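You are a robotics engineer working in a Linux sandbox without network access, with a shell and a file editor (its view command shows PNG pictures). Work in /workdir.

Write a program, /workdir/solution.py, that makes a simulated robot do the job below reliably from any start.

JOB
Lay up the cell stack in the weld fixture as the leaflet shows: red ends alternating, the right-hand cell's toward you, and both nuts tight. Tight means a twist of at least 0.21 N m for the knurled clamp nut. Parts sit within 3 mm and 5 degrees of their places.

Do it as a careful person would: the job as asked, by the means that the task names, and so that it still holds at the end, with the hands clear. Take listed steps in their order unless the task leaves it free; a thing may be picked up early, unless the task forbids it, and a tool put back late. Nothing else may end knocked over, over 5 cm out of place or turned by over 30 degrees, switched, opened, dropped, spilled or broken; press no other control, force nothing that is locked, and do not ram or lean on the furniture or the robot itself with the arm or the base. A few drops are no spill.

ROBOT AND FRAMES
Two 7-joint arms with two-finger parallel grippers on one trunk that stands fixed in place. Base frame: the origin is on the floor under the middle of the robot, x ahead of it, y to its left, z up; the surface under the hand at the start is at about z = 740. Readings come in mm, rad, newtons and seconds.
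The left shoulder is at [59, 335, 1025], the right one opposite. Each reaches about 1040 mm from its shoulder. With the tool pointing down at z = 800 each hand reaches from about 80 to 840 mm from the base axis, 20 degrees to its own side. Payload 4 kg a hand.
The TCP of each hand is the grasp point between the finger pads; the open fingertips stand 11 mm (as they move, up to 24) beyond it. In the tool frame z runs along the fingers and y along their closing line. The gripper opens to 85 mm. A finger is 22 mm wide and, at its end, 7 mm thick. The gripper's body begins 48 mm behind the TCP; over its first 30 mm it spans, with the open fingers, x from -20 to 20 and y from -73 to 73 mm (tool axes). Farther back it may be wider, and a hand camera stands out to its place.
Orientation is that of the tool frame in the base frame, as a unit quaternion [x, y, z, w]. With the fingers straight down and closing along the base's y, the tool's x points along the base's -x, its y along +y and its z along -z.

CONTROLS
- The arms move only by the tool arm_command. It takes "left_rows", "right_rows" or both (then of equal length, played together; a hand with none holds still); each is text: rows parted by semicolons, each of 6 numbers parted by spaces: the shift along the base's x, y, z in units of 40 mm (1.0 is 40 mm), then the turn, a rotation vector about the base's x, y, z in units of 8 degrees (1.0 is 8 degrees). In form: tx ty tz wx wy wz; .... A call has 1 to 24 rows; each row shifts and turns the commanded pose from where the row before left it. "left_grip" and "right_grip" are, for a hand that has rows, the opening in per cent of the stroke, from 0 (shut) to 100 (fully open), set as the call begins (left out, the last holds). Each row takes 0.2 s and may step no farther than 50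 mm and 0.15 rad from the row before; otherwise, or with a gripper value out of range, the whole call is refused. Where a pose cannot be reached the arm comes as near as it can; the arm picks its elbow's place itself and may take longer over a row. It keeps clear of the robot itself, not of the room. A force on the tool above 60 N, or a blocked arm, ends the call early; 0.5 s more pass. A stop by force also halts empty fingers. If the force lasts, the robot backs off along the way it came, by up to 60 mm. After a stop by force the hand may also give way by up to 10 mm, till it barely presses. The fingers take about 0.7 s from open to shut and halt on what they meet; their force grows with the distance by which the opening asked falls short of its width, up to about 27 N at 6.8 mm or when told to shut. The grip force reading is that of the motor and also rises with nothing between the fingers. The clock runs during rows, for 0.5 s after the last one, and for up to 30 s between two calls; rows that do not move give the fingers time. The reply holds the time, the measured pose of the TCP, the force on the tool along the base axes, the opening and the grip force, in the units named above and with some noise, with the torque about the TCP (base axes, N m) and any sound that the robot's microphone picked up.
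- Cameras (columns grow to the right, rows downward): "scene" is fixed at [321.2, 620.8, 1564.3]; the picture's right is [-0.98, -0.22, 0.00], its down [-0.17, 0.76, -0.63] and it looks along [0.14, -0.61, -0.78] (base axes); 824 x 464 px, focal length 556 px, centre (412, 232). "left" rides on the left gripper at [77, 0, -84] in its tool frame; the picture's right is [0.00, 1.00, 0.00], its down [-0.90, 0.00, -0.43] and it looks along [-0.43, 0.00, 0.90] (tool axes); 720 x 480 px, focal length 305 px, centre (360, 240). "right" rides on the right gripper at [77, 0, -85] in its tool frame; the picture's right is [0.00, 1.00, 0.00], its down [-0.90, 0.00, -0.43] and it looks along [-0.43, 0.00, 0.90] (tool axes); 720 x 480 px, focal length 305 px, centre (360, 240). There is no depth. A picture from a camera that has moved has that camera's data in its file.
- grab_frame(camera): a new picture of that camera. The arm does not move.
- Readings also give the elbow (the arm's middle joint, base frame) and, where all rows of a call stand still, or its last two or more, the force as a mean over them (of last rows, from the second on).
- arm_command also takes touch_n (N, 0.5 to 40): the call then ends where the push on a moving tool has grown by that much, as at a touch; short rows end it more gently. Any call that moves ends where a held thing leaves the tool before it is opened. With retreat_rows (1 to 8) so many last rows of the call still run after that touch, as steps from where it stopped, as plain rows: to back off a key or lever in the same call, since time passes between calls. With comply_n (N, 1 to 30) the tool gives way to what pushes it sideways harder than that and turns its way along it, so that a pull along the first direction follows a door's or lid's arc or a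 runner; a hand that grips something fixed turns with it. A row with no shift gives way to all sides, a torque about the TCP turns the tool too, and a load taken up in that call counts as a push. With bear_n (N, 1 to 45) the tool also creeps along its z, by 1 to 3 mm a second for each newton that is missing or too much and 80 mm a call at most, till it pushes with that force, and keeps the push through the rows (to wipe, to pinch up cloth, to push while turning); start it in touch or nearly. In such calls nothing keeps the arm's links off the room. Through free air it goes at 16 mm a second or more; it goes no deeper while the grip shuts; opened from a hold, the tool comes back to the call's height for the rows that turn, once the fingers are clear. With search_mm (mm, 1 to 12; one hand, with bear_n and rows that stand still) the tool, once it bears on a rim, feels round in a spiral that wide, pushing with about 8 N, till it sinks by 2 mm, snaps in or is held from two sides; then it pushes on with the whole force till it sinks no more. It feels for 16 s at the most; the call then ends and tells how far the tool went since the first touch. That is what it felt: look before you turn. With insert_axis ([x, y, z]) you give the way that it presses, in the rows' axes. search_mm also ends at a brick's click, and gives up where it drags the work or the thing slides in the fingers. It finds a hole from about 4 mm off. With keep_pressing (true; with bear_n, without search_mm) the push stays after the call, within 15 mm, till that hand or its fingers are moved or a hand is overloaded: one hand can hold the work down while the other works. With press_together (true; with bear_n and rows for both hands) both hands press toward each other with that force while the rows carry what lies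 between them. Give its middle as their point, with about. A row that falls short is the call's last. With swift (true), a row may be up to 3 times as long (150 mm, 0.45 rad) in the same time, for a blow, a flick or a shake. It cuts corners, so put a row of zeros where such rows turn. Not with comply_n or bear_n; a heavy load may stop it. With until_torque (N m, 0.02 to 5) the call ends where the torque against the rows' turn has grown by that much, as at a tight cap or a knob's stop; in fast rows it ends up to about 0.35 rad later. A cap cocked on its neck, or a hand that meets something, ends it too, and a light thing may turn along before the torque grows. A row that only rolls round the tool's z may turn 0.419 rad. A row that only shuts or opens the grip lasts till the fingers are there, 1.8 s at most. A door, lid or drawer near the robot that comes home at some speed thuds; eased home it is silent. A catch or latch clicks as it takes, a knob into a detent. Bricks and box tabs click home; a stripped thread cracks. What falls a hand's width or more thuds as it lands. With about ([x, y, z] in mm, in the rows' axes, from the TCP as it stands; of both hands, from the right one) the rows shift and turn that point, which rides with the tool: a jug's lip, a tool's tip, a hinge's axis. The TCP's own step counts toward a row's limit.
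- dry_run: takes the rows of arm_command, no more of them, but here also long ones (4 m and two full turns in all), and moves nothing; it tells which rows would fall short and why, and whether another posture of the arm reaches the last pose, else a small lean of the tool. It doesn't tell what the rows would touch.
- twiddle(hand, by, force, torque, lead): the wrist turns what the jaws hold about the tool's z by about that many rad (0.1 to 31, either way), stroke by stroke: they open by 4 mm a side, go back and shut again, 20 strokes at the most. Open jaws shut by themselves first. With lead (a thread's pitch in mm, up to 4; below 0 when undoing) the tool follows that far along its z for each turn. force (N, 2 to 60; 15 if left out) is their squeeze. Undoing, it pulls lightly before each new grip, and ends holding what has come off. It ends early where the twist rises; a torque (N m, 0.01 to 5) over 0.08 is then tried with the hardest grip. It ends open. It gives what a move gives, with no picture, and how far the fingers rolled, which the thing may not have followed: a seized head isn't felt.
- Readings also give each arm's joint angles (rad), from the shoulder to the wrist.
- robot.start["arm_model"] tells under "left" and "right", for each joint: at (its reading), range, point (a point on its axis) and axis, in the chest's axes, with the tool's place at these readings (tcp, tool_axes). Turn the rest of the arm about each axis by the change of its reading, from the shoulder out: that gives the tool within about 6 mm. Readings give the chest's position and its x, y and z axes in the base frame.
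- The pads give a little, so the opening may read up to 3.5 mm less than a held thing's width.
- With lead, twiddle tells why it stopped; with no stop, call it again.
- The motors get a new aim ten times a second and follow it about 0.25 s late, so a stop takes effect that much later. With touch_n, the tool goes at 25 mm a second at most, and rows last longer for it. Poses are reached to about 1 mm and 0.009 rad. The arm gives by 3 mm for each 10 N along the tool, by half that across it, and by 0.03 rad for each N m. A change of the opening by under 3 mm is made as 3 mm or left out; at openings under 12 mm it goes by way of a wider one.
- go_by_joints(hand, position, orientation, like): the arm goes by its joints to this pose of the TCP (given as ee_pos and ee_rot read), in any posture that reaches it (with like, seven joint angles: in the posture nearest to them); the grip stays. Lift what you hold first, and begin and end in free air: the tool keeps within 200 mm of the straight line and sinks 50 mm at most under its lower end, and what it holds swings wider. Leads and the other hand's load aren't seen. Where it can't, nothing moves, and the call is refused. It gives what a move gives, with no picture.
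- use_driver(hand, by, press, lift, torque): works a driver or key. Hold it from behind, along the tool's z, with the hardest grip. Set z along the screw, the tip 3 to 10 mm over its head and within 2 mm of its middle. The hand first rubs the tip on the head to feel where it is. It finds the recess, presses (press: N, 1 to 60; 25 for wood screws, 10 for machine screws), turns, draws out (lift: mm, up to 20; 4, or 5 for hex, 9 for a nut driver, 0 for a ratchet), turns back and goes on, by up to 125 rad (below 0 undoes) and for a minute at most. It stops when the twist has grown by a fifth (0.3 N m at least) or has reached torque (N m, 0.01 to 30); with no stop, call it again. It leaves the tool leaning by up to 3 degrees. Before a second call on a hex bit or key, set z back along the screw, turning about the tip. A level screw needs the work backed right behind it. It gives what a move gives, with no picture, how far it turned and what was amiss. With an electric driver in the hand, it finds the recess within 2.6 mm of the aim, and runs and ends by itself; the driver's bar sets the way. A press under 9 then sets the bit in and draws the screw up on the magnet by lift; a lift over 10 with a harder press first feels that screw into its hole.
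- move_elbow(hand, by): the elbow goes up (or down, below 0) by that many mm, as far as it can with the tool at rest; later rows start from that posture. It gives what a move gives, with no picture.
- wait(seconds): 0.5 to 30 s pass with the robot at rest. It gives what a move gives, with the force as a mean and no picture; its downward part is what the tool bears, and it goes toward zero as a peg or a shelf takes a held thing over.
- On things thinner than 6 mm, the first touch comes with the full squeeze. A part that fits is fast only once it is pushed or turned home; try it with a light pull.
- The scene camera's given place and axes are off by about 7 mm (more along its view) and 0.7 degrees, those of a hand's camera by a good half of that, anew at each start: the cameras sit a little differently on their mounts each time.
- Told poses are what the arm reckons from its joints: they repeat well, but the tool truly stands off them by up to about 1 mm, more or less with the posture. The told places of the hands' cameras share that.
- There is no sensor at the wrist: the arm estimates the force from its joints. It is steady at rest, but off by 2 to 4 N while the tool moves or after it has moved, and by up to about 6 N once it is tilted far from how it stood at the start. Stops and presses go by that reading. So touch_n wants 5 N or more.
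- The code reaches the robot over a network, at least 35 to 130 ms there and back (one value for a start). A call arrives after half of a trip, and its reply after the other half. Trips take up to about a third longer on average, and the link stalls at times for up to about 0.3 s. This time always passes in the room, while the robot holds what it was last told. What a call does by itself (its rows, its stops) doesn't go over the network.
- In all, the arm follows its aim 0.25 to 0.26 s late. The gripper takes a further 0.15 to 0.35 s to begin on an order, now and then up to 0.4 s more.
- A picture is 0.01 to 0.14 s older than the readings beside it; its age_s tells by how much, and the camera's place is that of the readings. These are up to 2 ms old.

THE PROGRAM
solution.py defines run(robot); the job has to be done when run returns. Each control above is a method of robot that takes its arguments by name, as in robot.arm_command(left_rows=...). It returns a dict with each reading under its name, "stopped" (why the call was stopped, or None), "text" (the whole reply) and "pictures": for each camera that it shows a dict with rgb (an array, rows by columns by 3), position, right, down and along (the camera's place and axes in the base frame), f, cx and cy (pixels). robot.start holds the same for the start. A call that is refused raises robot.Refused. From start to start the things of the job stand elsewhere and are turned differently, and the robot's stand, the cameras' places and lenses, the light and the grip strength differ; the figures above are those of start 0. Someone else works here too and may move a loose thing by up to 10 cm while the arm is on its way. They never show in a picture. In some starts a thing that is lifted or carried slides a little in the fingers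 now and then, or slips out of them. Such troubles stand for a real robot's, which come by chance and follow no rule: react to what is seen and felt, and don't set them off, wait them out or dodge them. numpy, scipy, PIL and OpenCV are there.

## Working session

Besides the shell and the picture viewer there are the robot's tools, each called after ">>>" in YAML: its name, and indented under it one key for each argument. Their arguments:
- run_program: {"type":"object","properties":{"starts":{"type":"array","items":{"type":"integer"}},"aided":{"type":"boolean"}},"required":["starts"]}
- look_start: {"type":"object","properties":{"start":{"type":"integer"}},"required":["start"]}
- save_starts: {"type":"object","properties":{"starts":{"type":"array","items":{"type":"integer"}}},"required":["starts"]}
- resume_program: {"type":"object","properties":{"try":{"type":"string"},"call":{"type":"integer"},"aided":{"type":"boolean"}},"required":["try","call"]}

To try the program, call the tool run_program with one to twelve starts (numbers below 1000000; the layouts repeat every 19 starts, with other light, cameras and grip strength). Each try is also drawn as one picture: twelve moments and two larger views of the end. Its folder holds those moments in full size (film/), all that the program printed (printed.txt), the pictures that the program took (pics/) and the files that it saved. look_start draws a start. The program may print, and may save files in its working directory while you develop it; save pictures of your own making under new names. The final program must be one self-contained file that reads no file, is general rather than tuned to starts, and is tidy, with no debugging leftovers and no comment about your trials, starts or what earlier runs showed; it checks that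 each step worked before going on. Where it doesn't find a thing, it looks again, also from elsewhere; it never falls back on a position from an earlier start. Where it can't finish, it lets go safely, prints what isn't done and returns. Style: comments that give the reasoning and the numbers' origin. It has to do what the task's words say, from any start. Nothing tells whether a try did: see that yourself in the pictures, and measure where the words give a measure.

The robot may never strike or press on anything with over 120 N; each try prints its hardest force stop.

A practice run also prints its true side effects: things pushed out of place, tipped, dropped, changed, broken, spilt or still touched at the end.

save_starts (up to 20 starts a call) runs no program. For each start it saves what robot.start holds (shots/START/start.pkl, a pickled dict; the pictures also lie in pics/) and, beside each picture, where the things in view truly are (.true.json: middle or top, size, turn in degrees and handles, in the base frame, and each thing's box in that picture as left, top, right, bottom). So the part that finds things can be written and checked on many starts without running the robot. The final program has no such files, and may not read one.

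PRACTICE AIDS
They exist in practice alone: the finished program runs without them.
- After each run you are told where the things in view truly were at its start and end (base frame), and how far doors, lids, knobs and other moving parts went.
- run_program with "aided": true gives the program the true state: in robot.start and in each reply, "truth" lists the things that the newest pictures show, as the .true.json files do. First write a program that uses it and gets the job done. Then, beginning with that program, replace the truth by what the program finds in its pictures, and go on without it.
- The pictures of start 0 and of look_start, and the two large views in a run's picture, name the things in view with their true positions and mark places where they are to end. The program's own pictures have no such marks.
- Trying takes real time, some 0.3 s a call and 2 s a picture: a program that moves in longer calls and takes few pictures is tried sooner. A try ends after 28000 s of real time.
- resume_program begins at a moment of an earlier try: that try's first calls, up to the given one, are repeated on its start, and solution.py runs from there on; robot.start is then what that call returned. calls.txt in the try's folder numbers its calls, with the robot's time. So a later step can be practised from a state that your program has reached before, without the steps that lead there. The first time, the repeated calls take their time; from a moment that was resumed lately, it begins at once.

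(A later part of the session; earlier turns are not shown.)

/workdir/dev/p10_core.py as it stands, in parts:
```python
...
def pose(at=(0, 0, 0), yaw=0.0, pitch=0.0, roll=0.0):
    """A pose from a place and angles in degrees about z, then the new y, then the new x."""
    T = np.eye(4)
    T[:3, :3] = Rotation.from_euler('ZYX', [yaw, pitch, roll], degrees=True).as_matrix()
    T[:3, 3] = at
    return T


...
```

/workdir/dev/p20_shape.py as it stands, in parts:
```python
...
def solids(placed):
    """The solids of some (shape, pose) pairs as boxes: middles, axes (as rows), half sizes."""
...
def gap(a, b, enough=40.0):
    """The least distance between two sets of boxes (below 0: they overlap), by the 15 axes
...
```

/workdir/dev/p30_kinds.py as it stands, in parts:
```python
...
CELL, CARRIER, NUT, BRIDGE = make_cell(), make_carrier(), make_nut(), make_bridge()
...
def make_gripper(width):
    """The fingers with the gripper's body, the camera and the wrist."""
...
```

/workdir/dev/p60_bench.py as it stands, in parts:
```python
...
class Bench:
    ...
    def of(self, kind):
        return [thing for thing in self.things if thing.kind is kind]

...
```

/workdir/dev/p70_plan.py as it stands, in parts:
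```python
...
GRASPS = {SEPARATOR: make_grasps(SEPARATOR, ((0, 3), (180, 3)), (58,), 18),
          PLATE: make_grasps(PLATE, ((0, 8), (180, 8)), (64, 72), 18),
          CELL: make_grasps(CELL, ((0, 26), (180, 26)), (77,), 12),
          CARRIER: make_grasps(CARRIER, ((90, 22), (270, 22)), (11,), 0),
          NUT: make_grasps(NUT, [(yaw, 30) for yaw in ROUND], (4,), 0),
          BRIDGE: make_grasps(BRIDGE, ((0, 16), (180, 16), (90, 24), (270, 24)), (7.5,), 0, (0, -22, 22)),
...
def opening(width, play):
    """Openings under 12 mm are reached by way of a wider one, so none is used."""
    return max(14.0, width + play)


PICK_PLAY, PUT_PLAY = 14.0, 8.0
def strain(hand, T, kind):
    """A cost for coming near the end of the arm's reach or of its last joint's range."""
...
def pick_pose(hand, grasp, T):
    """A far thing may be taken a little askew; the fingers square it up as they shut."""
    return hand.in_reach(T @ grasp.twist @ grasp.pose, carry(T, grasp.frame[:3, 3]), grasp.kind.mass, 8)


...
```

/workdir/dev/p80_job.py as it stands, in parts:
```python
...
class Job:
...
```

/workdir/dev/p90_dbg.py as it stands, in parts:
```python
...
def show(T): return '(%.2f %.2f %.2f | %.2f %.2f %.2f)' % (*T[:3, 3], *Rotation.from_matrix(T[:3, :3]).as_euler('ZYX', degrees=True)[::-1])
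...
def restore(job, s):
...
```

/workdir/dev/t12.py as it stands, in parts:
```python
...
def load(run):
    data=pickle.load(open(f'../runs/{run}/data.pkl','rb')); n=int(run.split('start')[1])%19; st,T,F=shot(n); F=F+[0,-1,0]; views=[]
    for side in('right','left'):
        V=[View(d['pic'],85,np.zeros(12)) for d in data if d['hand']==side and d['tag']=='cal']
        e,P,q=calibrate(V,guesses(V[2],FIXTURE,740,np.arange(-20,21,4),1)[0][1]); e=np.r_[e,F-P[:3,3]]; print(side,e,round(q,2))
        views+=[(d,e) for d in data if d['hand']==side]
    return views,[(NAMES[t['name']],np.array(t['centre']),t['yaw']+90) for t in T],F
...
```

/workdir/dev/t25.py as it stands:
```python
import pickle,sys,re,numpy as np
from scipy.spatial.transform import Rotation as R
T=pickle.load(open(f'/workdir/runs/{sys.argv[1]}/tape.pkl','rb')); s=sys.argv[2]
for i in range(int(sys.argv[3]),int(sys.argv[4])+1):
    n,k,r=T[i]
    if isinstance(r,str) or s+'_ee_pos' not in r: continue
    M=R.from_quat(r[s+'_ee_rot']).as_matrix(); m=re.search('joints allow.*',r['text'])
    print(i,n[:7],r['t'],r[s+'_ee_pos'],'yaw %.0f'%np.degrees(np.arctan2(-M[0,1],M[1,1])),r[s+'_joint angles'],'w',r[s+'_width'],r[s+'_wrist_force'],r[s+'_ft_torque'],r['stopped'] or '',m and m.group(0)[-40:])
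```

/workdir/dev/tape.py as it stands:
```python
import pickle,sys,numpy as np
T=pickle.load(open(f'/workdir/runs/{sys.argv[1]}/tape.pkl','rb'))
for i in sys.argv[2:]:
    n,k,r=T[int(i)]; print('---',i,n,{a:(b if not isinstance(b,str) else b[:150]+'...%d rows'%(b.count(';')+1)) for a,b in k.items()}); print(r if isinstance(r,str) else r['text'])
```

View /workdir/v/m.png

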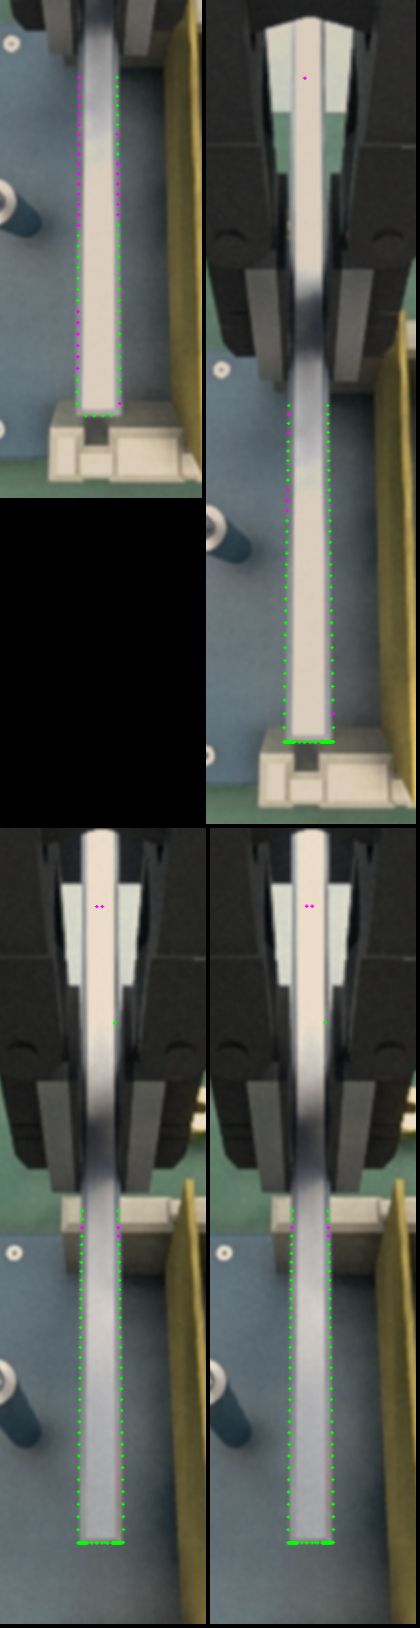

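```bash
cd /workdir; python3 - <<'EOF'
import json
for n in (9,1):
    d=json.load(open(f'shots/{n}/pics/000_scene.true.json'))
    print([k for k in d])
    for t in d['things']:
        if t['name'].startswith(('cell','separ','clamp')): print(t)
EOF
nproc; free -g | head -2
sed -n '/^\[38 /,/^\[75 /p' runs/018_start1/printed.txt | cut -c1-180; echo; sed -n '/^\[20[0-9] /,/^\[255 /p' runs/018_start5/printed.txt | cut -c1-180;  echo; sed -n '/^\[9[0-9] /,/^\[135 /p' runs/018_start7/printed.txt | cut -c1-180
```

```text
['time_s', 'things']
['time_s', 'things']
2
               total        used        free      shared  buff/cache   available
Mem:               3           0           3           0           0           3
[38 96s] middle separator direct right cost 0.6 grasp 180 18 58 (541.22 -326.14 744.64 | 0.32 0.13 -0.20) -> (496.58 -63.90 754.00 | 0.00 0.00 179.94)
[40 102s]   inspect True (0.54 2.94 -0.61 | 1.63 0.22 0.34)
[43 106s]   hover 0.69 1.0 (0.44 -0.43 0.76 | 0.00 -0.28 -0.25) (542.21 -323.66 744.78 | 1.95 0.08 -0.12)
[46 110s]   gripped 2.7 29.9 [-0.1 -0.5  0.4] (0.04 0.09 -0.07 | -0.25 -0.12 -0.11)
[52 122s]   held ['0.39', '0.54', '0.54', '0.25', '0.29', '0.33', '0.35', '0.44', '0.32', '0.30', '0.35'] (0.04 0.02 -0.44 | -0.01 -3.27 -0.03)
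[52 122s]   in hand (0.04 0.02 -0.44 | -0.01 -3.27 -0.03) w 2.7
[54 124s]   anchor 0.72 (0.29 0.33 -0.32 | -0.03 -0.03 0.03) miss (-0.75 1.05 60.35 | 0.35 -0.27 -0.12)
[56 125s]   anchor 0.7 (0.35 0.27 -0.28 | -0.03 -0.03 0.04) miss (0.08 -0.48 56.13 | -0.24 0.20 0.32)
[57 126s]   fed True short 0 (-0.32 -0.66 48.65 | 0.17 0.47 0.09) [-1.5 -1.6 -0.6]
[57 126s]   CAUGHT
[63 132s]   held ['0.60', '0.55', '0.34', '0.25', '0.26', '0.33', '0.54', '0.30', '0.28', '0.30', '0.30'] (0.06 0.00 -0.21 | -0.02 -0.35 -0.00)
[63 132s]   in hand (0.07 0.01 -0.05 | -0.02 -0.17 -0.01) w 2.7
[65 134s]   anchor 0.7 (0.39 0.20 -0.33 | -0.02 -0.04 0.03) miss (0.07 0.04 61.15 | 0.14 0.00 -0.17)
[67 135s]   anchor 0.69 (0.04 0.32 0.10 | -0.02 0.02 0.02) miss (0.16 0.21 55.32 | -0.35 -0.18 0.32)
[68 139s]   fed True short 0 (-0.11 0.41 4.67 | 0.31 0.49 0.20) [-1.7 -0.5  0.4]
[75 147s]   seated [0.75 0.75] 0.75 (-1.50 -0.05 -1.70 | -0.05 0.18 0.05) [0.75 0.45 0.48 0.38 0.34 0.17 0.16 0.14]

[200 336s]   held ['0.57', '0.49', '0.48', '0.27', '0.15', '0.19', '0.22', '0.28', '0.31', '0.28', '0.25'] (-0.03 0.02 0.03 | 0.00 0.03 -0.02)
[200 336s]   in hand (-0.01 0.03 -0.00 | -0.01 0.03 -0.05) w 26.4
[200 336s]   anchor 0.58 (0.01 -0.07 0.20 | 0.04 -0.04 0.08) miss (0.42 -0.66 95.93 | -0.03 0.02 -0.36)
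[202 337s]   held ['0.59', '0.51', '0.39', '0.31', '0.18', '0.21', '0.23', '0.26', '0.30', '0.24', '0.25'] (-0.06 0.02 0.11 | -0.03 -0.02 0.04)
[202 337s]   in hand (-0.04 0.02 0.07 | -0.04 -0.02 0.02) w 26.4
[202 337s]   anchor 0.6 (0.15 -0.31 0.31 | 0.05 -0.03 0.08) miss (-0.32 0.48 90.88 | -0.04 -0.03 0.16)
[204 338s]   held ['0.59', '0.51', '0.37', '0.30', '0.21', '0.23', '0.24', '0.29', '0.30', '0.28', '0.25'] (0.00 0.02 0.02 | 0.00 -0.01 0.01)
[204 338s]   in hand (0.01 0.03 -0.00 | -0.00 -0.01 0.01) w 26.4
[204 338s]   anchor 0.58 (-0.09 -0.29 0.26 | 0.06 -0.03 0.07) miss (0.15 0.14 88.49 | -0.00 -0.04 0.18)
[205 344s]   fed False short 4 (-0.46 -0.32 3.50 | -0.01 0.05 -0.28) [-0.9 -0.5 -8.4]
[212 351s]   seated [0.38 0.56] 0.47 (-0.38 -0.36 -0.23 | -0.17 0.25 -0.08) [0.47 0.46 0.47 0.38 0.21 0.17 0.19 0.16]
[214 357s] cell 1 from the right direct right cost 0.4 grasp 0 12 77 (580.75 19.51 745.10 | 0.31 -0.03 -0.04) -> (545.45 -209.64 754.00 | 0.00 0.00 179.94)
[216 364s]   inspect True (-0.22 -0.77 -0.72 | -0.34 0.25 -0.17)
[219 368s]   hover 0.55 0.91 (-0.14 -0.25 0.43 | -0.07 0.01 0.00) (580.39 18.50 744.81 | -0.11 0.23 -0.20)
[222 372s]   gripped 26.4 34.2 [-2.  -1.   1.2] (-0.09 0.04 -0.64 | 0.14 0.07 0.37)
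[224 376s]    !! arm_command stopped in row 6 (right hand): the held thing left the tool; the commanded pose is now the measured one ['heard: thud']
Trouble: the cell slipped out of the fingers
[224 376s] TROUBLE the cell slipped out of the fingers
[225 376s] cell 1 from the right direct right cost 0.7 grasp 0 12 77 (581.06 136.00 744.84 | 0.57 -0.22 0.10) -> (545.45 -209.64 754.00 | 0.00 0.00 179.94)
[227 377s]   new cell (570.77 18.22 744.75 | -0.08 0.23 -0.12)
[227 377s]   inspect False (-0.74 -1.49 -0.21 | -0.61 0.50 -0.25)
[228 377s] cell 1 from the right direct right cost 0.4 grasp 0 12 77 (570.77 18.22 744.75 | -0.08 0.23 -0.12) -> (545.45 -209.64 754.00 | 0.00 0.00 179.94)
[230 380s]   inspect True (0.23 0.51 -0.40 | 0.04 0.10 -0.08)
[233 383s]   hover 0.58 0.91 (-0.08 -0.19 0.85 | 0.04 -0.05 0.04) (570.92 18.54 745.20 | 0.01 0.27 -0.15)
[236 387s]   gripped 26.4 34.2 [-1.4 -0.1  3.4] (-0.44 -0.00 0.06 | 0.34 0.02 0.04)
[242 399s]   held ['0.69', '0.61', '0.61', '0.31', '0.17', '0.19', '0.24', '0.40', '0.33', '0.27', '0.26'] (0.08 0.11 -0.15 | 0.05 -0.07 0.15)
[242 399s]   in hand (0.11 0.11 -0.16 | 0.05 -0.04 0.14) w 26.4
[244 400s]   held ['0.69', '0.61', '0.61', '0.36', '0.19', '0.20', '0.24', '0.24', '0.31', '0.40', '0.25'] (-0.02 -0.00 0.02 | 0.06 -0.02 0.06)
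[244 400s]   in hand (0.01 -0.00 -0.01 | 0.06 0.00 0.05) w 26.4
[244 400s]   anchor 0.65 (-0.10 -0.13 0.23 | 0.01 -0.09 -0.02) miss (0.05 0.12 96.01 | 0.10 0.37 0.02)
[246 402s]   held ['0.69', '0.61', '0.61', '0.35', '0.19', '0.21', '0.23', '0.24', '0.33', '0.40', '0.25'] (-0.03 -0.03 0.00 | 0.05 -0.05 0.08)
[246 402s]   in hand (0.02 -0.04 -0.03 | 0.05 -0.02 0.09) w 26.4
[246 402s]   anchor 0.63 (-0.31 -0.09 -0.18 | -0.00 -0.07 -0.03) miss (-0.02 -0.10 91.47 | -0.14 -0.08 0.12)
[247 407s]   fed False short 6 (0.35 0.65 5.68 | 0.23 -0.18 -0.31) [-0.5 -1.3 -5.5]
[254 414s]   seated [0.69 0.64] 0.67 (-0.18 0.70 -2.01 | 0.20 -0.38 -0.29) [0.66 0.67 0.66 0.4  0.2  0.19 0.19 0.15]
[255 414s] cell 2 from the right direct right cost 1.2 grasp 0 12 77 (580.32 134.52 744.61 | -0.04 0.29 -0.15) -> (545.48 -179.31 754.00 | 0.00 0.00 -0.06)

[96 179s]   seated [0.67 0.74] 0.71 (0.29 -0.01 -1.69 | 0.04 0.12 0.16) [0.71 0.7  0.3  0.26 0.21 0.18 0.18 0.16]
[97 179s] right separator direct right cost 3.0 grasp 180 6 58 (692.59 -363.82 744.49 | -1.80 -0.27 -0.03) -> (647.36 -93.70 754.00 | 0.00 0.00 -179.95)
[100 187s]   inspect True (0.01 0.15 0.54 | -0.09 0.22 0.12)
[103 190s]   hover 0.75 1.0 (-0.14 0.00 -0.01 | -0.01 0.04 -0.01) (692.46 -363.65 745.02 | -1.90 -0.01 0.07)
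[106 196s]   gripped 2.7 20.5 [ 0.5 -0.8  2.8] (0.56 0.40 0.16 | 0.17 0.26 -0.26)
[107 197s]    !! arm_command stopped in row 5 (right hand): the held thing left the tool; the commanded pose is now the measured one []
Trouble: the separator slipped out of the fingers
[107 197s] TROUBLE the separator slipped out of the fingers
[111 206s]   new separator (692.18 -364.08 744.30 | -1.86 -0.07 0.19)
[112 206s] right separator direct right cost 3.0 grasp 180 6 58 (692.18 -364.08 744.30 | -1.86 -0.07 0.19) -> (647.36 -93.70 754.00 | 0.00 0.00 -179.95)
[115 214s]   inspect True (0.16 0.20 -0.22 | 0.32 0.01 0.07)
[118 217s]   hover 0.66 1.0 (0.00 0.53 0.72 | 0.22 -0.01 -0.05) (692.34 -363.34 744.77 | -1.32 -0.06 0.21)
[121 222s]   gripped 3.1 20.0 [ 0.9 -3.   2.2] (0.30 -0.11 -0.02 | 0.05 0.32 -0.21)
[127 235s]   held ['0.62', '0.55', '0.37', '0.15', '0.30', '0.09', '0.53', '0.42', '0.17', '0.22', '0.12'] (0.29 -0.01 -0.08 | -0.00 -0.04 0.01)
[127 235s]   in hand (0.23 -0.01 0.01 | -0.00 -0.03 0.01) w 2.7
[129 236s]   anchor 0.64 (0.42 -0.10 -0.52 | -0.04 -0.04 0.00) miss (0.43 -0.68 59.83 | -0.05 -0.16 0.14)
[131 237s]   anchor 0.63 (0.48 0.08 -0.09 | -0.04 -0.05 -0.03) miss (-0.73 0.55 55.65 | -0.18 0.35 0.12)
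[133 238s]   anchor 0.63 (0.19 0.19 -0.13 | -0.04 -0.02 -0.03) miss (0.46 -0.87 53.33 | -0.04 -0.20 -0.35)
[135 240s]   anchor 0.63 (0.28 0.07 0.04 | -0.02 -0.02 -0.03) miss (-0.14 -0.02 51.01 | -0.11 -0.15 0.15)
```

```bash
cd /workdir; python3 - <<'EOF'
import json,glob
for n in (9,1):
  for c in ('scene','left','right'):
    d=json.load(open(f'shots/{n}/pics/000_{c}.true.json'))
    for t in d['things']:
        if c!='right' or n==1: print(n,c,t)
EOF
```

```text
9 scene {'name': 'prismatic cell', 'centre': [664.0, 457.0, 753.0], 'size': [26.0, 148.0, 95.0], 'yaw': 122.0, 'tilt': 90, 'foot_top_z': [740.0, 766.0], 'box': [155, 296, 254, 400]}
9 scene {'name': 'prismatic cell', 'centre': [632.0, 284.0, 793.0], 'size': [26.0, 148.0, 95.0], 'yaw': -90.0, 'tilt': 0, 'foot_top_z': [746.0, 841.0], 'box': [260, 225, 347, 317]}
9 scene {'name': 'prismatic cell', 'centre': [632.0, 226.0, 793.0], 'size': [26.0, 148.0, 95.0], 'yaw': -90.0, 'tilt': 0, 'foot_top_z': [746.0, 841.0], 'box': [288, 208, 372, 296]}
9 scene {'name': 'prismatic cell', 'centre': [675.0, 118.0, 787.0], 'size': [26.0, 148.0, 95.0], 'yaw': -90.0, 'tilt': 0, 'foot_top_z': [740.0, 835.0], 'box': [317, 175, 394, 252]}
9 scene {'name': 'pressure plate', 'centre': [642.0, -195.0, 788.0], 'size': [8.0, 160.0, 84.0], 'yaw': -90.0, 'tilt': 0, 'foot_top_z': [746.0, 830.0], 'box': [438, 117, 509, 178]}
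9 scene {'name': 'pressure plate', 'centre': [642.0, -355.0, 788.0], 'size': [8.0, 160.0, 84.0], 'yaw': -90.0, 'tilt': 0, 'foot_top_z': [746.0, 830.0], 'box': [481, 90, 549, 147]}
9 scene {'name': 'insulating separator', 'centre': [642.0, -234.0, 786.0], 'size': [3.0, 160.0, 80.0], 'yaw': -90.0, 'tilt': 2, 'foot_top_z': [746.0, 826.0], 'box': [450, 113, 518, 170]}
9 scene {'name': 'insulating separator', 'centre': [642.0, -276.0, 786.0], 'size': [3.0, 160.0, 80.0], 'yaw': -90.0, 'tilt': 2, 'foot_top_z': [746.0, 826.0], 'box': [462, 105, 529, 162]}
9 scene {'name': 'insulating separator', 'centre': [642.0, -314.0, 786.0], 'size': [3.0, 160.0, 80.0], 'yaw': -90.0, 'tilt': 2, 'foot_top_z': [746.0, 826.0], 'box': [471, 99, 538, 154]}
9 scene {'name': 'busbar carrier', 'centre': [461.0, -317.0, 753.0], 'size': [220.0, 148.0, 26.0], 'yaw': -93.0, 'tilt': 0, 'foot_top_z': [740.0, 766.0], 'box': [529, 144, 627, 199]}
9 scene {'name': 'bridge busbar', 'centre': [426.0, 340.0, 750.0], 'size': [52.0, 24.0, 20.0], 'yaw': -16.0, 'tilt': 0, 'foot_top_z': [740.0, 760.0], 'box': [367, 365, 403, 398]}
9 scene {'name': 'bridge busbar', 'centre': [420.0, 119.0, 750.0], 'size': [52.0, 24.0, 20.0], 'yaw': 86.0, 'tilt': 0, 'foot_top_z': [740.0, 760.0], 'box': [462, 281, 494, 307]}
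9 scene {'name': 'bridge busbar', 'centre': [396.0, 4.0, 750.0], 'size': [52.0, 24.0, 20.0], 'yaw': 94.0, 'tilt': 0, 'foot_top_z': [740.0, 760.0], 'box': [514, 251, 540, 275]}
9 scene {'name': 'black pole lug', 'centre': [438.0, 214.0, 751.0], 'size': [21.0, 24.0, 22.0], 'yaw': 68.0, 'tilt': 0, 'foot_top_z': [740.0, 762.0], 'box': [423, 311, 443, 332]}
9 scene {'name': 'red pole lug', 'centre': [424.0, -150.0, 751.0], 'size': [21.0, 24.0, 22.0], 'yaw': 91.0, 'tilt': 0, 'foot_top_z': [740.0, 762.0], 'box': [547, 204, 564, 221]}
9 scene {'name': 'knurled clamp nut', 'centre': [483.0, -58.0, 748.0], 'size': [30.0, 30.0, 16.0], 'yaw': 60.0, 'tilt': 0, 'foot_top_z': [740.0, 756.0], 'box': [494, 216, 511, 230]}
9 left {'name': 'prismatic cell', 'centre': [664.0, 457.0, 753.0], 'size': [26.0, 148.0, 95.0], 'yaw': 122.0, 'tilt': 90, 'foot_top_z': [740.0, 766.0], 'box': [471, 248, 567, 320]}
9 left {'name': 'prismatic cell', 'centre': [632.0, 284.0, 793.0], 'size': [26.0, 148.0, 95.0], 'yaw': -90.0, 'tilt': 0, 'foot_top_z': [746.0, 841.0], 'box': [409, 239, 445, 349]}
9 left {'name': 'prismatic cell', 'centre': [632.0, 226.0, 793.0], 'size': [26.0, 148.0, 95.0], 'yaw': -90.0, 'tilt': 0, 'foot_top_z': [746.0, 841.0], 'box': [377, 239, 402, 349]}
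9 left {'name': 'prismatic cell', 'centre': [675.0, 118.0, 787.0], 'size': [26.0, 148.0, 95.0], 'yaw': -90.0, 'tilt': 0, 'foot_top_z': [740.0, 835.0], 'box': [307, 261, 333, 366]}
9 left {'name': 'pressure plate', 'centre': [642.0, -195.0, 788.0], 'size': [8.0, 160.0, 84.0], 'yaw': -90.0, 'tilt': 0, 'foot_top_z': [746.0, 830.0], 'box': [85, 243, 158, 354]}
9 left {'name': 'pressure plate', 'centre': [642.0, -355.0, 788.0], 'size': [8.0, 160.0, 84.0], 'yaw': -90.0, 'tilt': 0, 'foot_top_z': [746.0, 830.0], 'box': [0, 243, 47, 355]}
9 left {'name': 'insulating separator', 'centre': [642.0, -234.0, 786.0], 'size': [3.0, 160.0, 80.0], 'yaw': -90.0, 'tilt': 2, 'foot_top_z': [746.0, 826.0], 'box': [62, 243, 117, 353]}
9 left {'name': 'insulating separator', 'centre': [642.0, -276.0, 786.0], 'size': [3.0, 160.0, 80.0], 'yaw': -90.0, 'tilt': 2, 'foot_top_z': [746.0, 826.0], 'box': [29, 243, 95, 353]}
9 left {'name': 'insulating separator', 'centre': [642.0, -314.0, 786.0], 'size': [3.0, 160.0, 80.0], 'yaw': -90.0, 'tilt': 2, 'foot_top_z': [746.0, 826.0], 'box': [4, 243, 69, 353]}
9 left {'name': 'busbar carrier', 'centre': [461.0, -317.0, 753.0], 'size': [220.0, 148.0, 26.0], 'yaw': -93.0, 'tilt': 0, 'foot_top_z': [740.0, 766.0], 'box': [0, 128, 105, 230]}
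9 left {'name': 'bridge busbar', 'centre': [426.0, 340.0, 750.0], 'size': [52.0, 24.0, 20.0], 'yaw': -16.0, 'tilt': 0, 'foot_top_z': [740.0, 760.0], 'box': [453, 134, 484, 174]}
9 left {'name': 'bridge busbar', 'centre': [420.0, 119.0, 750.0], 'size': [52.0, 24.0, 20.0], 'yaw': 86.0, 'tilt': 0, 'foot_top_z': [740.0, 760.0], 'box': [297, 142, 334, 162]}
9 left {'name': 'bridge busbar', 'centre': [396.0, 4.0, 750.0], 'size': [52.0, 24.0, 20.0], 'yaw': 94.0, 'tilt': 0, 'foot_top_z': [740.0, 760.0], 'box': [212, 124, 253, 146]}
9 left {'name': 'black pole lug', 'centre': [438.0, 214.0, 751.0], 'size': [21.0, 24.0, 22.0], 'yaw': 68.0, 'tilt': 0, 'foot_top_z': [740.0, 762.0], 'box': [371, 153, 391, 174]}
9 left {'name': 'red pole lug', 'centre': [424.0, -150.0, 751.0], 'size': [21.0, 24.0, 22.0], 'yaw': 91.0, 'tilt': 0, 'foot_top_z': [740.0, 762.0], 'box': [114, 146, 140, 164]}
9 left {'name': 'knurled clamp nut', 'centre': [483.0, -58.0, 748.0], 'size': [30.0, 30.0, 16.0], 'yaw': 60.0, 'tilt': 0, 'foot_top_z': [740.0, 756.0], 'box': [188, 185, 211, 207]}
1 scene {'name': 'prismatic cell', 'centre': [554.0, 355.0, 792.0], 'size': [26.0, 148.0, 95.0], 'yaw': -24.0, 'tilt': 3, 'foot_top_z': [740.0, 843.0], 'box': [238, 157, 305, 211]}
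1 scene {'name': 'prismatic cell', 'centre': [532.0, 234.0, 793.0], 'size': [26.0, 148.0, 95.0], 'yaw': -90.0, 'tilt': 0, 'foot_top_z': [746.0, 841.0], 'box': [306, 169, 335, 235]}
1 scene {'name': 'prismatic cell', 'centre': [532.0, 176.0, 793.0], 'size': [26.0, 148.0, 95.0], 'yaw': -90.0, 'tilt': 0, 'foot_top_z': [746.0, 841.0], 'box': [332, 167, 358, 238]}
1 scene {'name': 'prismatic cell', 'centre': [532.0, 118.0, 793.0], 'size': [26.0, 148.0, 95.0], 'yaw': -90.0, 'tilt': 0, 'foot_top_z': [746.0, 841.0], 'box': [358, 167, 382, 241]}
1 scene {'name': 'pressure plate', 'centre': [542.0, -245.0, 788.0], 'size': [8.0, 160.0, 84.0], 'yaw': -90.0, 'tilt': 0, 'foot_top_z': [746.0, 830.0], 'box': [522, 217, 533, 259]}
1 scene {'name': 'pressure plate', 'centre': [542.0, -405.0, 788.0], 'size': [8.0, 160.0, 84.0], 'yaw': -90.0, 'tilt': 0, 'foot_top_z': [746.0, 830.0], 'box': [592, 191, 606, 267]}
1 scene {'name': 'insulating separator', 'centre': [542.0, -284.0, 786.0], 'size': [3.0, 160.0, 80.0], 'yaw': -90.0, 'tilt': 2, 'foot_top_z': [746.0, 826.0], 'box': [540, 219, 549, 261]}
1 scene {'name': 'insulating separator', 'centre': [542.0, -326.0, 786.0], 'size': [3.0, 160.0, 80.0], 'yaw': -90.0, 'tilt': 2, 'foot_top_z': [746.0, 826.0], 'box': [558, 185, 570, 263]}
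1 scene {'name': 'insulating separator', 'centre': [542.0, -364.0, 786.0], 'size': [3.0, 160.0, 80.0], 'yaw': -90.0, 'tilt': 2, 'foot_top_z': [746.0, 826.0], 'box': [576, 187, 586, 265]}
1 scene {'name': 'busbar carrier', 'centre': [354.0, -333.0, 753.0], 'size': [220.0, 148.0, 26.0], 'yaw': -93.0, 'tilt': 0, 'foot_top_z': [740.0, 766.0], 'box': [509, 272, 611, 347]}
1 scene {'name': 'bridge busbar', 'centre': [373.0, 255.0, 750.0], 'size': [52.0, 24.0, 20.0], 'yaw': 132.0, 'tilt': 0, 'foot_top_z': [740.0, 760.0], 'box': [289, 259, 314, 279]}
1 scene {'name': 'bridge busbar', 'centre': [349.0, 101.0, 750.0], 'size': [52.0, 24.0, 20.0], 'yaw': 25.0, 'tilt': 0, 'foot_top_z': [740.0, 760.0], 'box': [359, 275, 375, 299]}
1 scene {'name': 'bridge busbar', 'centre': [362.0, 159.0, 750.0], 'size': [52.0, 24.0, 20.0], 'yaw': 17.0, 'tilt': 0, 'foot_top_z': [740.0, 760.0], 'box': [336, 267, 349, 290]}
1 scene {'name': 'black pole lug', 'centre': [286.0, -4.0, 751.0], 'size': [21.0, 24.0, 22.0], 'yaw': 89.0, 'tilt': 0, 'foot_top_z': [740.0, 762.0], 'box': [404, 314, 414, 326]}
1 scene {'name': 'red pole lug', 'centre': [283.0, 212.0, 751.0], 'size': [21.0, 24.0, 22.0], 'yaw': 40.0, 'tilt': 0, 'foot_top_z': [740.0, 762.0], 'box': [306, 302, 320, 315]}
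1 scene {'name': 'knurled clamp nut', 'centre': [316.0, -98.0, 748.0], 'size': [30.0, 30.0, 16.0], 'yaw': 169.0, 'tilt': 0, 'foot_top_z': [740.0, 756.0], 'box': [446, 304, 460, 318]}
1 left {'name': 'prismatic cell', 'centre': [554.0, 355.0, 792.0], 'size': [26.0, 148.0, 95.0], 'yaw': -24.0, 'tilt': 3, 'foot_top_z': [740.0, 843.0], 'box': [455, 203, 579, 279]}
1 left {'name': 'prismatic cell', 'centre': [532.0, 234.0, 793.0], 'size': [26.0, 148.0, 95.0], 'yaw': -90.0, 'tilt': 0, 'foot_top_z': [746.0, 841.0], 'box': [414, 167, 457, 287]}
1 left {'name': 'prismatic cell', 'centre': [532.0, 176.0, 793.0], 'size': [26.0, 148.0, 95.0], 'yaw': -90.0, 'tilt': 0, 'foot_top_z': [746.0, 841.0], 'box': [379, 167, 408, 287]}
1 left {'name': 'prismatic cell', 'centre': [532.0, 118.0, 793.0], 'size': [26.0, 148.0, 95.0], 'yaw': -90.0, 'tilt': 0, 'foot_top_z': [746.0, 841.0], 'box': [337, 167, 360, 287]}
1 left {'name': 'pressure plate', 'centre': [542.0, -245.0, 788.0], 'size': [8.0, 160.0, 84.0], 'yaw': -90.0, 'tilt': 0, 'foot_top_z': [746.0, 830.0], 'box': [48, 170, 139, 293]}
1 left {'name': 'pressure plate', 'centre': [542.0, -405.0, 788.0], 'size': [8.0, 160.0, 84.0], 'yaw': -90.0, 'tilt': 0, 'foot_top_z': [746.0, 830.0], 'box': [0, 259, 13, 288]}
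1 left {'name': 'insulating separator', 'centre': [542.0, -284.0, 786.0], 'size': [3.0, 160.0, 80.0], 'yaw': -90.0, 'tilt': 2, 'foot_top_z': [746.0, 826.0], 'box': [22, 170, 91, 292]}
1 left {'name': 'insulating separator', 'centre': [542.0, -326.0, 786.0], 'size': [3.0, 160.0, 80.0], 'yaw': -90.0, 'tilt': 2, 'foot_top_z': [746.0, 826.0], 'box': [0, 170, 67, 292]}
1 left {'name': 'insulating separator', 'centre': [542.0, -364.0, 786.0], 'size': [3.0, 160.0, 80.0], 'yaw': -90.0, 'tilt': 2, 'foot_top_z': [746.0, 826.0], 'box': [0, 170, 38, 291]}
1 left {'name': 'busbar carrier', 'centre': [354.0, -333.0, 753.0], 'size': [220.0, 148.0, 26.0], 'yaw': -93.0, 'tilt': 0, 'foot_top_z': [740.0, 766.0], 'box': [0, 20, 98, 148]}
1 left {'name': 'bridge busbar', 'centre': [373.0, 255.0, 750.0], 'size': [52.0, 24.0, 20.0], 'yaw': 132.0, 'tilt': 0, 'foot_top_z': [740.0, 760.0], 'box': [431, 81, 473, 123]}
1 left {'name': 'bridge busbar', 'centre': [349.0, 101.0, 750.0], 'size': [52.0, 24.0, 20.0], 'yaw': 25.0, 'tilt': 0, 'foot_top_z': [740.0, 760.0], 'box': [319, 58, 353, 107]}
1 left {'name': 'bridge busbar', 'centre': [362.0, 159.0, 750.0], 'size': [52.0, 24.0, 20.0], 'yaw': 17.0, 'tilt': 0, 'foot_top_z': [740.0, 760.0], 'box': [366, 69, 393, 116]}
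1 left {'name': 'black pole lug', 'centre': [286.0, -4.0, 751.0], 'size': [21.0, 24.0, 22.0], 'yaw': 89.0, 'tilt': 0, 'foot_top_z': [740.0, 762.0], 'box': [237, 13, 259, 37]}
1 left {'name': 'red pole lug', 'centre': [283.0, 212.0, 751.0], 'size': [21.0, 24.0, 22.0], 'yaw': 40.0, 'tilt': 0, 'foot_top_z': [740.0, 762.0], 'box': [412, 7, 439, 38]}
1 left {'name': 'knurled clamp nut', 'centre': [316.0, -98.0, 748.0], 'size': [30.0, 30.0, 16.0], 'yaw': 169.0, 'tilt': 0, 'foot_top_z': [740.0, 756.0], 'box': [160, 37, 189, 67]}
1 right {'name': 'prismatic cell', 'centre': [554.0, 355.0, 792.0], 'size': [26.0, 148.0, 95.0], 'yaw': -24.0, 'tilt': 3, 'foot_top_z': [740.0, 843.0], 'box': [715, 254, 720, 265]}
1 right {'name': 'prismatic cell', 'centre': [532.0, 234.0, 793.0], 'size': [26.0, 148.0, 95.0], 'yaw': -90.0, 'tilt': 0, 'foot_top_z': [746.0, 841.0], 'box': [650, 193, 720, 314]}
1 right {'name': 'prismatic cell', 'centre': [532.0, 176.0, 793.0], 'size': [26.0, 148.0, 95.0], 'yaw': -90.0, 'tilt': 0, 'foot_top_z': [746.0, 841.0], 'box': [608, 193, 693, 314]}
1 right {'name': 'prismatic cell', 'centre': [532.0, 118.0, 793.0], 'size': [26.0, 148.0, 95.0], 'yaw': -90.0, 'tilt': 0, 'foot_top_z': [746.0, 841.0], 'box': [548, 193, 644, 314]}
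1 right {'name': 'pressure plate', 'centre': [542.0, -245.0, 788.0], 'size': [8.0, 160.0, 84.0], 'yaw': -90.0, 'tilt': 0, 'foot_top_z': [746.0, 830.0], 'box': [325, 196, 339, 320]}
1 right {'name': 'pressure plate', 'centre': [542.0, -405.0, 788.0], 'size': [8.0, 160.0, 84.0], 'yaw': -90.0, 'tilt': 0, 'foot_top_z': [746.0, 830.0], 'box': [193, 196, 244, 304]}
1 right {'name': 'insulating separator', 'centre': [542.0, -284.0, 786.0], 'size': [3.0, 160.0, 80.0], 'yaw': -90.0, 'tilt': 2, 'foot_top_z': [746.0, 826.0], 'box': [296, 195, 314, 318]}
1 right {'name': 'insulating separator', 'centre': [542.0, -326.0, 786.0], 'size': [3.0, 160.0, 80.0], 'yaw': -90.0, 'tilt': 2, 'foot_top_z': [746.0, 826.0], 'box': [260, 195, 290, 318]}
1 right {'name': 'insulating separator', 'centre': [542.0, -364.0, 786.0], 'size': [3.0, 160.0, 80.0], 'yaw': -90.0, 'tilt': 2, 'foot_top_z': [746.0, 826.0], 'box': [231, 195, 266, 319]}
1 right {'name': 'busbar carrier', 'centre': [354.0, -333.0, 753.0], 'size': [220.0, 148.0, 26.0], 'yaw': -93.0, 'tilt': 0, 'foot_top_z': [740.0, 766.0], 'box': [174, 45, 348, 175]}
1 right {'name': 'bridge busbar', 'centre': [373.0, 255.0, 750.0], 'size': [52.0, 24.0, 20.0], 'yaw': 132.0, 'tilt': 0, 'foot_top_z': [740.0, 760.0], 'box': [679, 109, 720, 150]}
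1 right {'name': 'bridge busbar', 'centre': [349.0, 101.0, 750.0], 'size': [52.0, 24.0, 20.0], 'yaw': 25.0, 'tilt': 0, 'foot_top_z': [740.0, 760.0], 'box': [581, 87, 613, 134]}
1 right {'name': 'bridge busbar', 'centre': [362.0, 159.0, 750.0], 'size': [52.0, 24.0, 20.0], 'yaw': 17.0, 'tilt': 0, 'foot_top_z': [740.0, 760.0], 'box': [623, 98, 655, 144]}
1 right {'name': 'black pole lug', 'centre': [286.0, -4.0, 751.0], 'size': [21.0, 24.0, 22.0], 'yaw': 89.0, 'tilt': 0, 'foot_top_z': [740.0, 762.0], 'box': [514, 44, 540, 67]}
1 right {'name': 'red pole lug', 'centre': [283.0, 212.0, 751.0], 'size': [21.0, 24.0, 22.0], 'yaw': 40.0, 'tilt': 0, 'foot_top_z': [740.0, 762.0], 'box': [689, 38, 720, 68]}
1 right {'name': 'knurled clamp nut', 'centre': [316.0, -98.0, 748.0], 'size': [30.0, 30.0, 16.0], 'yaw': 169.0, 'tilt': 0, 'foot_top_z': [740.0, 756.0], 'box': [434, 68, 461, 96]}
```

```bash
cd /workdir/dev; python3 t25.py 018_start1 right 46 70 | cut -c1-175; python3 tape.py 018_start1 68 | cut -c1-600
```

```text
46 arm_com 110.1 [547.0, -327.2, 830.0] yaw -180 [-0.168, 0.897, -0.309, 1.274, 0.199, 1.323, -0.14] w 2.7 [-0.1, -0.5, 0.4] [0.04, 0.04, 0.02]  n about the tool's z of: [3.66
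47 arm_com 111.8 [547.3, -327.3, 860.8] yaw -180 [-0.168, 0.857, -0.312, 1.246, 0.187, 1.389, -0.133] w 2.7 [0.2, 0.2, -1.5] [-0.09, 0.26, -0.23]  n about the tool's z of: [3.
48 arm_com 113.5 [547.6, -327.7, 975.6] yaw -180 [-0.171, 0.75, -0.346, 1.068, 0.169, 1.67, -0.124] w 2.7 [0.1, -1.1, -1.7] [0.07, 0.21, -0.18]  n about the tool's z of: [3.66
49 arm_com 118.9 [530.8, -113.5, 987.0] yaw -34 [-0.094, 0.599, -0.956, 1.517, 0.668, 1.166, 1.566] w 2.7 [-0.1, -2.1, -0.6] [0.35, 0.02, 0.01]  n about the tool's z of: [6.10
50 arm_com 120.8 [526.7, -63.5, 975.2] yaw 0 [0.002, 0.639, -1.03, 1.583, 0.888, 1.122, 1.892] w 2.7 [1.5, -1.8, -1.9] [0.18, 0.28, -0.06]  n about the tool's z of: [6.283, -1
51 arm_com 122.2 [526.2, -63.6, 917.5] yaw 0 [0.038, 0.698, -0.955, 1.681, 0.979, 0.998, 1.785] w 2.7 [0.5, -1.6, -1.2] [0.21, 0.08, -0.02]  n about the tool's z of: [6.283, -
53 arm_com 123.6 [494.6, -65.2, 900.6] yaw -0 [0.037, 0.714, -0.981, 1.724, 0.953, 1.016, 1.758] w 2.7 [0.5, -0.7, -2.3] [0.14, 0.24, -0.1]  n about the tool's z of: [6.283, -
55 arm_com 124.6 [493.3, -64.8, 895.8] yaw 0 [0.033, 0.712, -0.977, 1.747, 0.969, 0.986, 1.744] w 2.7 [0.5, 0.1, -1.6] [-0.17, 0.24, -0.11]  n about the tool's z of: [6.283, -
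57 arm_com 126.3 [493.3, -64.0, 888.3] yaw 0 [0.051, 0.721, -0.956, 1.758, 0.988, 0.972, 1.717] w 2.7 [-1.5, -1.6, -0.6] [0.24, 0.05, -0.08] stopped in row 5 (right hand): the
59 arm_com 128.0 [492.9, -64.2, 907.0] yaw 0 [0.033, 0.7, -0.986, 1.726, 0.941, 1.016, 1.768] w 2.7 [1.3, -1.3, -2.9] [0.08, 0.21, -0.1]  n about the tool's z of: [6.283, -1.3
60 arm_com 129.6 [493.0, -63.9, 976.8] yaw 0 [-0.009, 0.618, -1.063, 1.609, 0.82, 1.161, 1.895] w 2.7 [0.8, -0.5, -3.7] [0.05, 0.1, -0.11]  n about the tool's z of: [6.283, -1
61 arm_com 130.7 [528.6, -64.5, 975.3] yaw -0 [0.005, 0.677, -1.033, 1.506, 0.838, 1.194, 1.958] w 2.7 [-0.7, -0.1, -1.5] [-0.07, -0.01, -0.14]  n about the tool's z of: [6.28
62 arm_com 132.1 [528.7, -64.5, 916.7] yaw -0 [0.021, 0.745, -0.99, 1.606, 0.932, 1.079, 1.859] w 2.7 [-0.4, -0.2, -0.7] [0.03, 0.11, -0.01]  n about the tool's z of: [6.283, 
64 arm_com 133.6 [493.3, -64.7, 901.2] yaw -0 [0.037, 0.709, -0.979, 1.73, 0.949, 1.009, 1.756] w 2.7 [1.5, -0.3, -0.5] [0.2, 0.35, -0.06]  n about the tool's z of: [6.283, -1
66 arm_com 134.7 [493.5, -65.5, 895.2] yaw 0 [0.026, 0.716, -0.979, 1.742, 0.96, 0.988, 1.758] w 2.7 [0.0, 0.9, 0.0] [0.01, 0.03, -0.04]  n about the tool's z of: [6.283, -1.3
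68 arm_com 138.8 [492.8, -64.7, 844.5] yaw 0 [0.094, 0.777, -0.881, 1.803, 1.073, 0.89, 1.635] w 2.7 [-1.7, -0.5, 0.4] [0.08, 0.04, -0.12] stopped in row 17 (right hand): the 
69 arm_com 140.0 [493.7, -64.8, 843.6] yaw 0 [0.087, 0.782, -0.885, 1.798, 1.066, 0.89, 1.644] w 13.9 [-0.3, 0.1, 0.4] [0.02, 0.19, 0.06]  n about the tool's z of: [6.283, -1.
70 arm_com 141.9 [493.4, -64.6, 876.4] yaw 0 [0.059, 0.735, -0.934, 1.765, 0.993, 0.949, 1.714] w 13.9 [0.4, 0.0, -2.9] [0.12, -0.03, -0.23]  n about the tool's z of: [6.283, 
--- 68 arm_command {'right_rows': '-0.000068 0.000604 -0.045569 -0.001358 -0.000695 -0.001230;-0.000137 0.001208 -0.091139 -0.002716 -0.001390 -0.002459;-0.000137 0.001208 -0.091139 -0....17 rows', 'touch_n': 8.0}
t: 138.8
left_ee_pos: [331.0, 400.4, 1051.2]
left_ee_rot: [-0.426, 0.905, -0.002, -0.002]
left_wrist_force: [1.4, 0.4, 0.3]
left_ft_torque: [-0.19, 0.17, 0.15]
left_width: 85.2
left_finger_force: 0.0
left_joint angles: [-0.686, -0.045, -0.398, 1.885, -0.023, 1.302, 2.557]
left_elbow: [39.1, 321.1, 1445.0]
right_ee_pos: [492.8, -64.7, 844.5]
right_ee_rot: [-0.002, 0.991, -0.002, 0.132]
right_wrist_force: [-1.7, -0.5, 0.4]
right_ft_torque: [0.08, 0.04, -0.12]
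right_width: 2.7
right_finger_force: 29.6
right_joint angles: [0.094, 0.777, -0.881, 1.803, 1.073, 0.89, 1.635]
right_elbow: [351.0, -309.9, 1327.9]
right joints allow a turn about the tool's z of: [6.283, -1.571]
chest position: [-0.0, -0.0, 1024.9]
chest axes: [[1.0, 0.0, 0.0001], [0.0, 1.0, 0.0], [-0.0001, 0.0, 1.0]]
stopped in row 17 (right hand): the force on the tool changed by as much as was asked; the commanded pose now lies on the row's line, as far along as the tool got
```

```bash
cd /workdir/dev; cat > t28.py <<'EOF'
from replay import *
S=pickle.load(open('/workdir/runs/018_start2/snaps.pkl','rb')); s=S[min(S)]
class R: start=pickle.load(open('/workdir/runs/018_start2/tape.pkl','rb'))[0][2]
job=Job(R); restore(job,s)
for t in job.bench.things: print(t.kind.name,show(t.pose))
th=[t for t in job.bench.of(BRIDGE) if t.pose[0,3]>750][0]
for hand in job.hands:
  for g in GRASPS[BRIDGE]:
    if abs(g.twist[0,1])>.01 or abs(g.lean)>30: continue
    T=pick_pose(hand,g,th.pose)
    if strain(hand,T,BRIDGE)>50: continue
    rs=[]
    for o in job.bench.things:
        if o is th: continue
        for w in (g.width,opening(g.width,PICK_PLAY)):
            B=solids([(make_gripper(w),T)])
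            for i in range(len(B[0])):
                d=gap(tuple(b[i:i+1] for b in B),solids([(o.kind,o.pose)]),10)
                if d<3: rs.append((round(d,1),o.kind.name[:7],i))
    print(hand.side,g.yaw,g.lean,round(strain(hand,T,BRIDGE),1),[(float(a),b,c) for a,b,c in sorted(rs)[:4]])
EOF
python3 t28.py
```

```text
weld fixture (647.74 -66.49 740.00 | 0.00 0.00 -0.01)
cell (667.91 72.75 739.34 | 0.25 -0.15 0.07)
cell (682.80 174.27 745.23 | -0.21 -0.11 0.01)
cell (600.44 390.95 738.96 | 0.49 -0.09 12.95)
cell (682.83 232.42 744.82 | -0.11 -0.09 -0.00)
busbar carrier (495.37 -439.44 740.32 | -0.17 0.03 -12.48)
separator (693.01 -326.89 744.94 | 1.47 -0.11 0.03)
separator (692.82 -286.44 744.97 | -1.72 -0.08 0.04)
separator (693.05 -366.71 744.80 | -1.85 -0.25 -0.01)
pressure plate (692.54 -406.84 744.00 | -0.24 0.39 -0.04)
pressure plate (693.09 -247.09 744.97 | -0.51 -0.11 0.08)
bridge busbar (466.55 39.39 739.62 | 0.22 -0.01 -5.06)
bridge busbar (786.85 -98.35 739.62 | -0.00 -0.08 55.14)
bridge busbar (524.91 93.50 739.88 | -0.08 0.01 150.04)
clamp nut (464.22 -133.64 740.14 | -0.04 -0.02 0.00)
clamp nut (515.42 -37.42 739.96 | 0.04 0.01 0.00)
red pole lug (455.08 123.19 740.62 | -0.07 0.01 -129.18)
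black pole lug (497.08 199.03 740.16 | 0.07 -0.00 66.68)
leaflet (851.74 -96.52 740.00 | 0.00 0.00 -3.50)
right 0 6 2.7 [(-4.4, 'weld fi', 9), (-1.7, 'weld fi', 10), (-1.1, 'weld fi', 10), (1.4, 'weld fi', 9)]
right 0 12 2.2 [(-4.0, 'weld fi', 9), (0.4, 'weld fi', 10), (1.0, 'weld fi', 10), (1.7, 'weld fi', 9)]
right 0 18 0.9 [(-7.0, 'weld fi', 9), (-1.9, 'weld fi', 10), (-1.4, 'weld fi', 9), (-1.3, 'weld fi', 10)]
right 0 24 0.5 [(-9.6, 'weld fi', 9), (-4.8, 'weld fi', 10), (-4.7, 'weld fi', 9), (-4.2, 'weld fi', 10)]
right 0 30 0.5 [(-12.0, 'weld fi', 9), (-8.3, 'weld fi', 9), (-8.2, 'weld fi', 10), (-7.6, 'weld fi', 10)]
right 180 -30 0.2 [(-12.0, 'weld fi', 4), (-8.3, 'weld fi', 4), (-8.2, 'weld fi', 5), (-7.6, 'weld fi', 5)]
right 180 -24 0.2 [(-9.6, 'weld fi', 4), (-4.8, 'weld fi', 5), (-4.7, 'weld fi', 4), (-4.2, 'weld fi', 5)]
right 180 -18 0.6 [(-7.0, 'weld fi', 4), (-1.9, 'weld fi', 5), (-1.4, 'weld fi', 4), (-1.3, 'weld fi', 5)]
right 180 -12 1.9 [(-4.0, 'weld fi', 4), (0.4, 'weld fi', 5), (1.0, 'weld fi', 5), (1.7, 'weld fi', 4)]
right 180 -6 2.1 [(-4.4, 'weld fi', 4), (-1.7, 'weld fi', 5), (-1.1, 'weld fi', 5), (1.4, 'weld fi', 4)]
right 90 -30 0.4 [(-11.6, 'weld fi', 9), (-10.5, 'weld fi', 9), (-8.2, 'weld fi', 10), (-7.2, 'weld fi', 10)]
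right 90 -24 1.0 [(-9.2, 'weld fi', 9), (-5.7, 'weld fi', 9), (-4.8, 'weld fi', 10), (-3.7, 'weld fi', 10)]
right 90 -18 1.8 [(-5.0, 'weld fi', 9), (-2.0, 'weld fi', 10), (-1.1, 'weld fi', 9), (-0.8, 'weld fi', 10)]
right 90 -12 2.2 [(-2.3, 'weld fi', 9), (-2.1, 'weld fi', 10), (-0.9, 'weld fi', 10), (1.7, 'weld fi', 9)]
right 90 -6 2.3 [(-4.0, 'weld fi', 10), (-3.0, 'weld fi', 10), (-0.6, 'weld fi', 9)]
right 270 6 2.0 [(-4.0, 'weld fi', 5), (-3.0, 'weld fi', 5), (-0.6, 'weld fi', 4)]
right 270 12 1.9 [(-2.3, 'weld fi', 4), (-2.1, 'weld fi', 5), (-0.9, 'weld fi', 5), (1.7, 'weld fi', 4)]
right 270 18 1.5 [(-5.0, 'weld fi', 4), (-2.0, 'weld fi', 5), (-1.1, 'weld fi', 4), (-0.8, 'weld fi', 5)]
right 270 24 0.7 [(-9.2, 'weld fi', 4), (-5.7, 'weld fi', 4), (-4.8, 'weld fi', 5), (-3.7, 'weld fi', 5)]
right 270 30 0.1 [(-11.6, 'weld fi', 4), (-10.5, 'weld fi', 4), (-8.2, 'weld fi', 5), (-7.2, 'weld fi', 5)]
left 90 -30 0.3 [(-11.6, 'weld fi', 9), (-10.5, 'weld fi', 9), (-8.2, 'weld fi', 10), (-7.2, 'weld fi', 10)]
left 90 -24 1.9 [(-9.2, 'weld fi', 9), (-5.7, 'weld fi', 9), (-4.8, 'weld fi', 10), (-3.7, 'weld fi', 10)]
left 90 -18 2.2 [(-8.9, 'weld fi', 9), (-5.5, 'weld fi', 10), (-5.1, 'weld fi', 9), (-4.4, 'weld fi', 10)]
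left 270 18 4.6 [(-8.9, 'weld fi', 4), (-5.5, 'weld fi', 5), (-5.1, 'weld fi', 4), (-4.4, 'weld fi', 5)]
left 270 24 4.3 [(-9.2, 'weld fi', 4), (-5.7, 'weld fi', 4), (-4.8, 'weld fi', 5), (-3.7, 'weld fi', 5)]
left 270 30 2.8 [(-11.6, 'weld fi', 4), (-10.5, 'weld fi', 4), (-8.2, 'weld fi', 5), (-7.2, 'weld fi', 5)]
```

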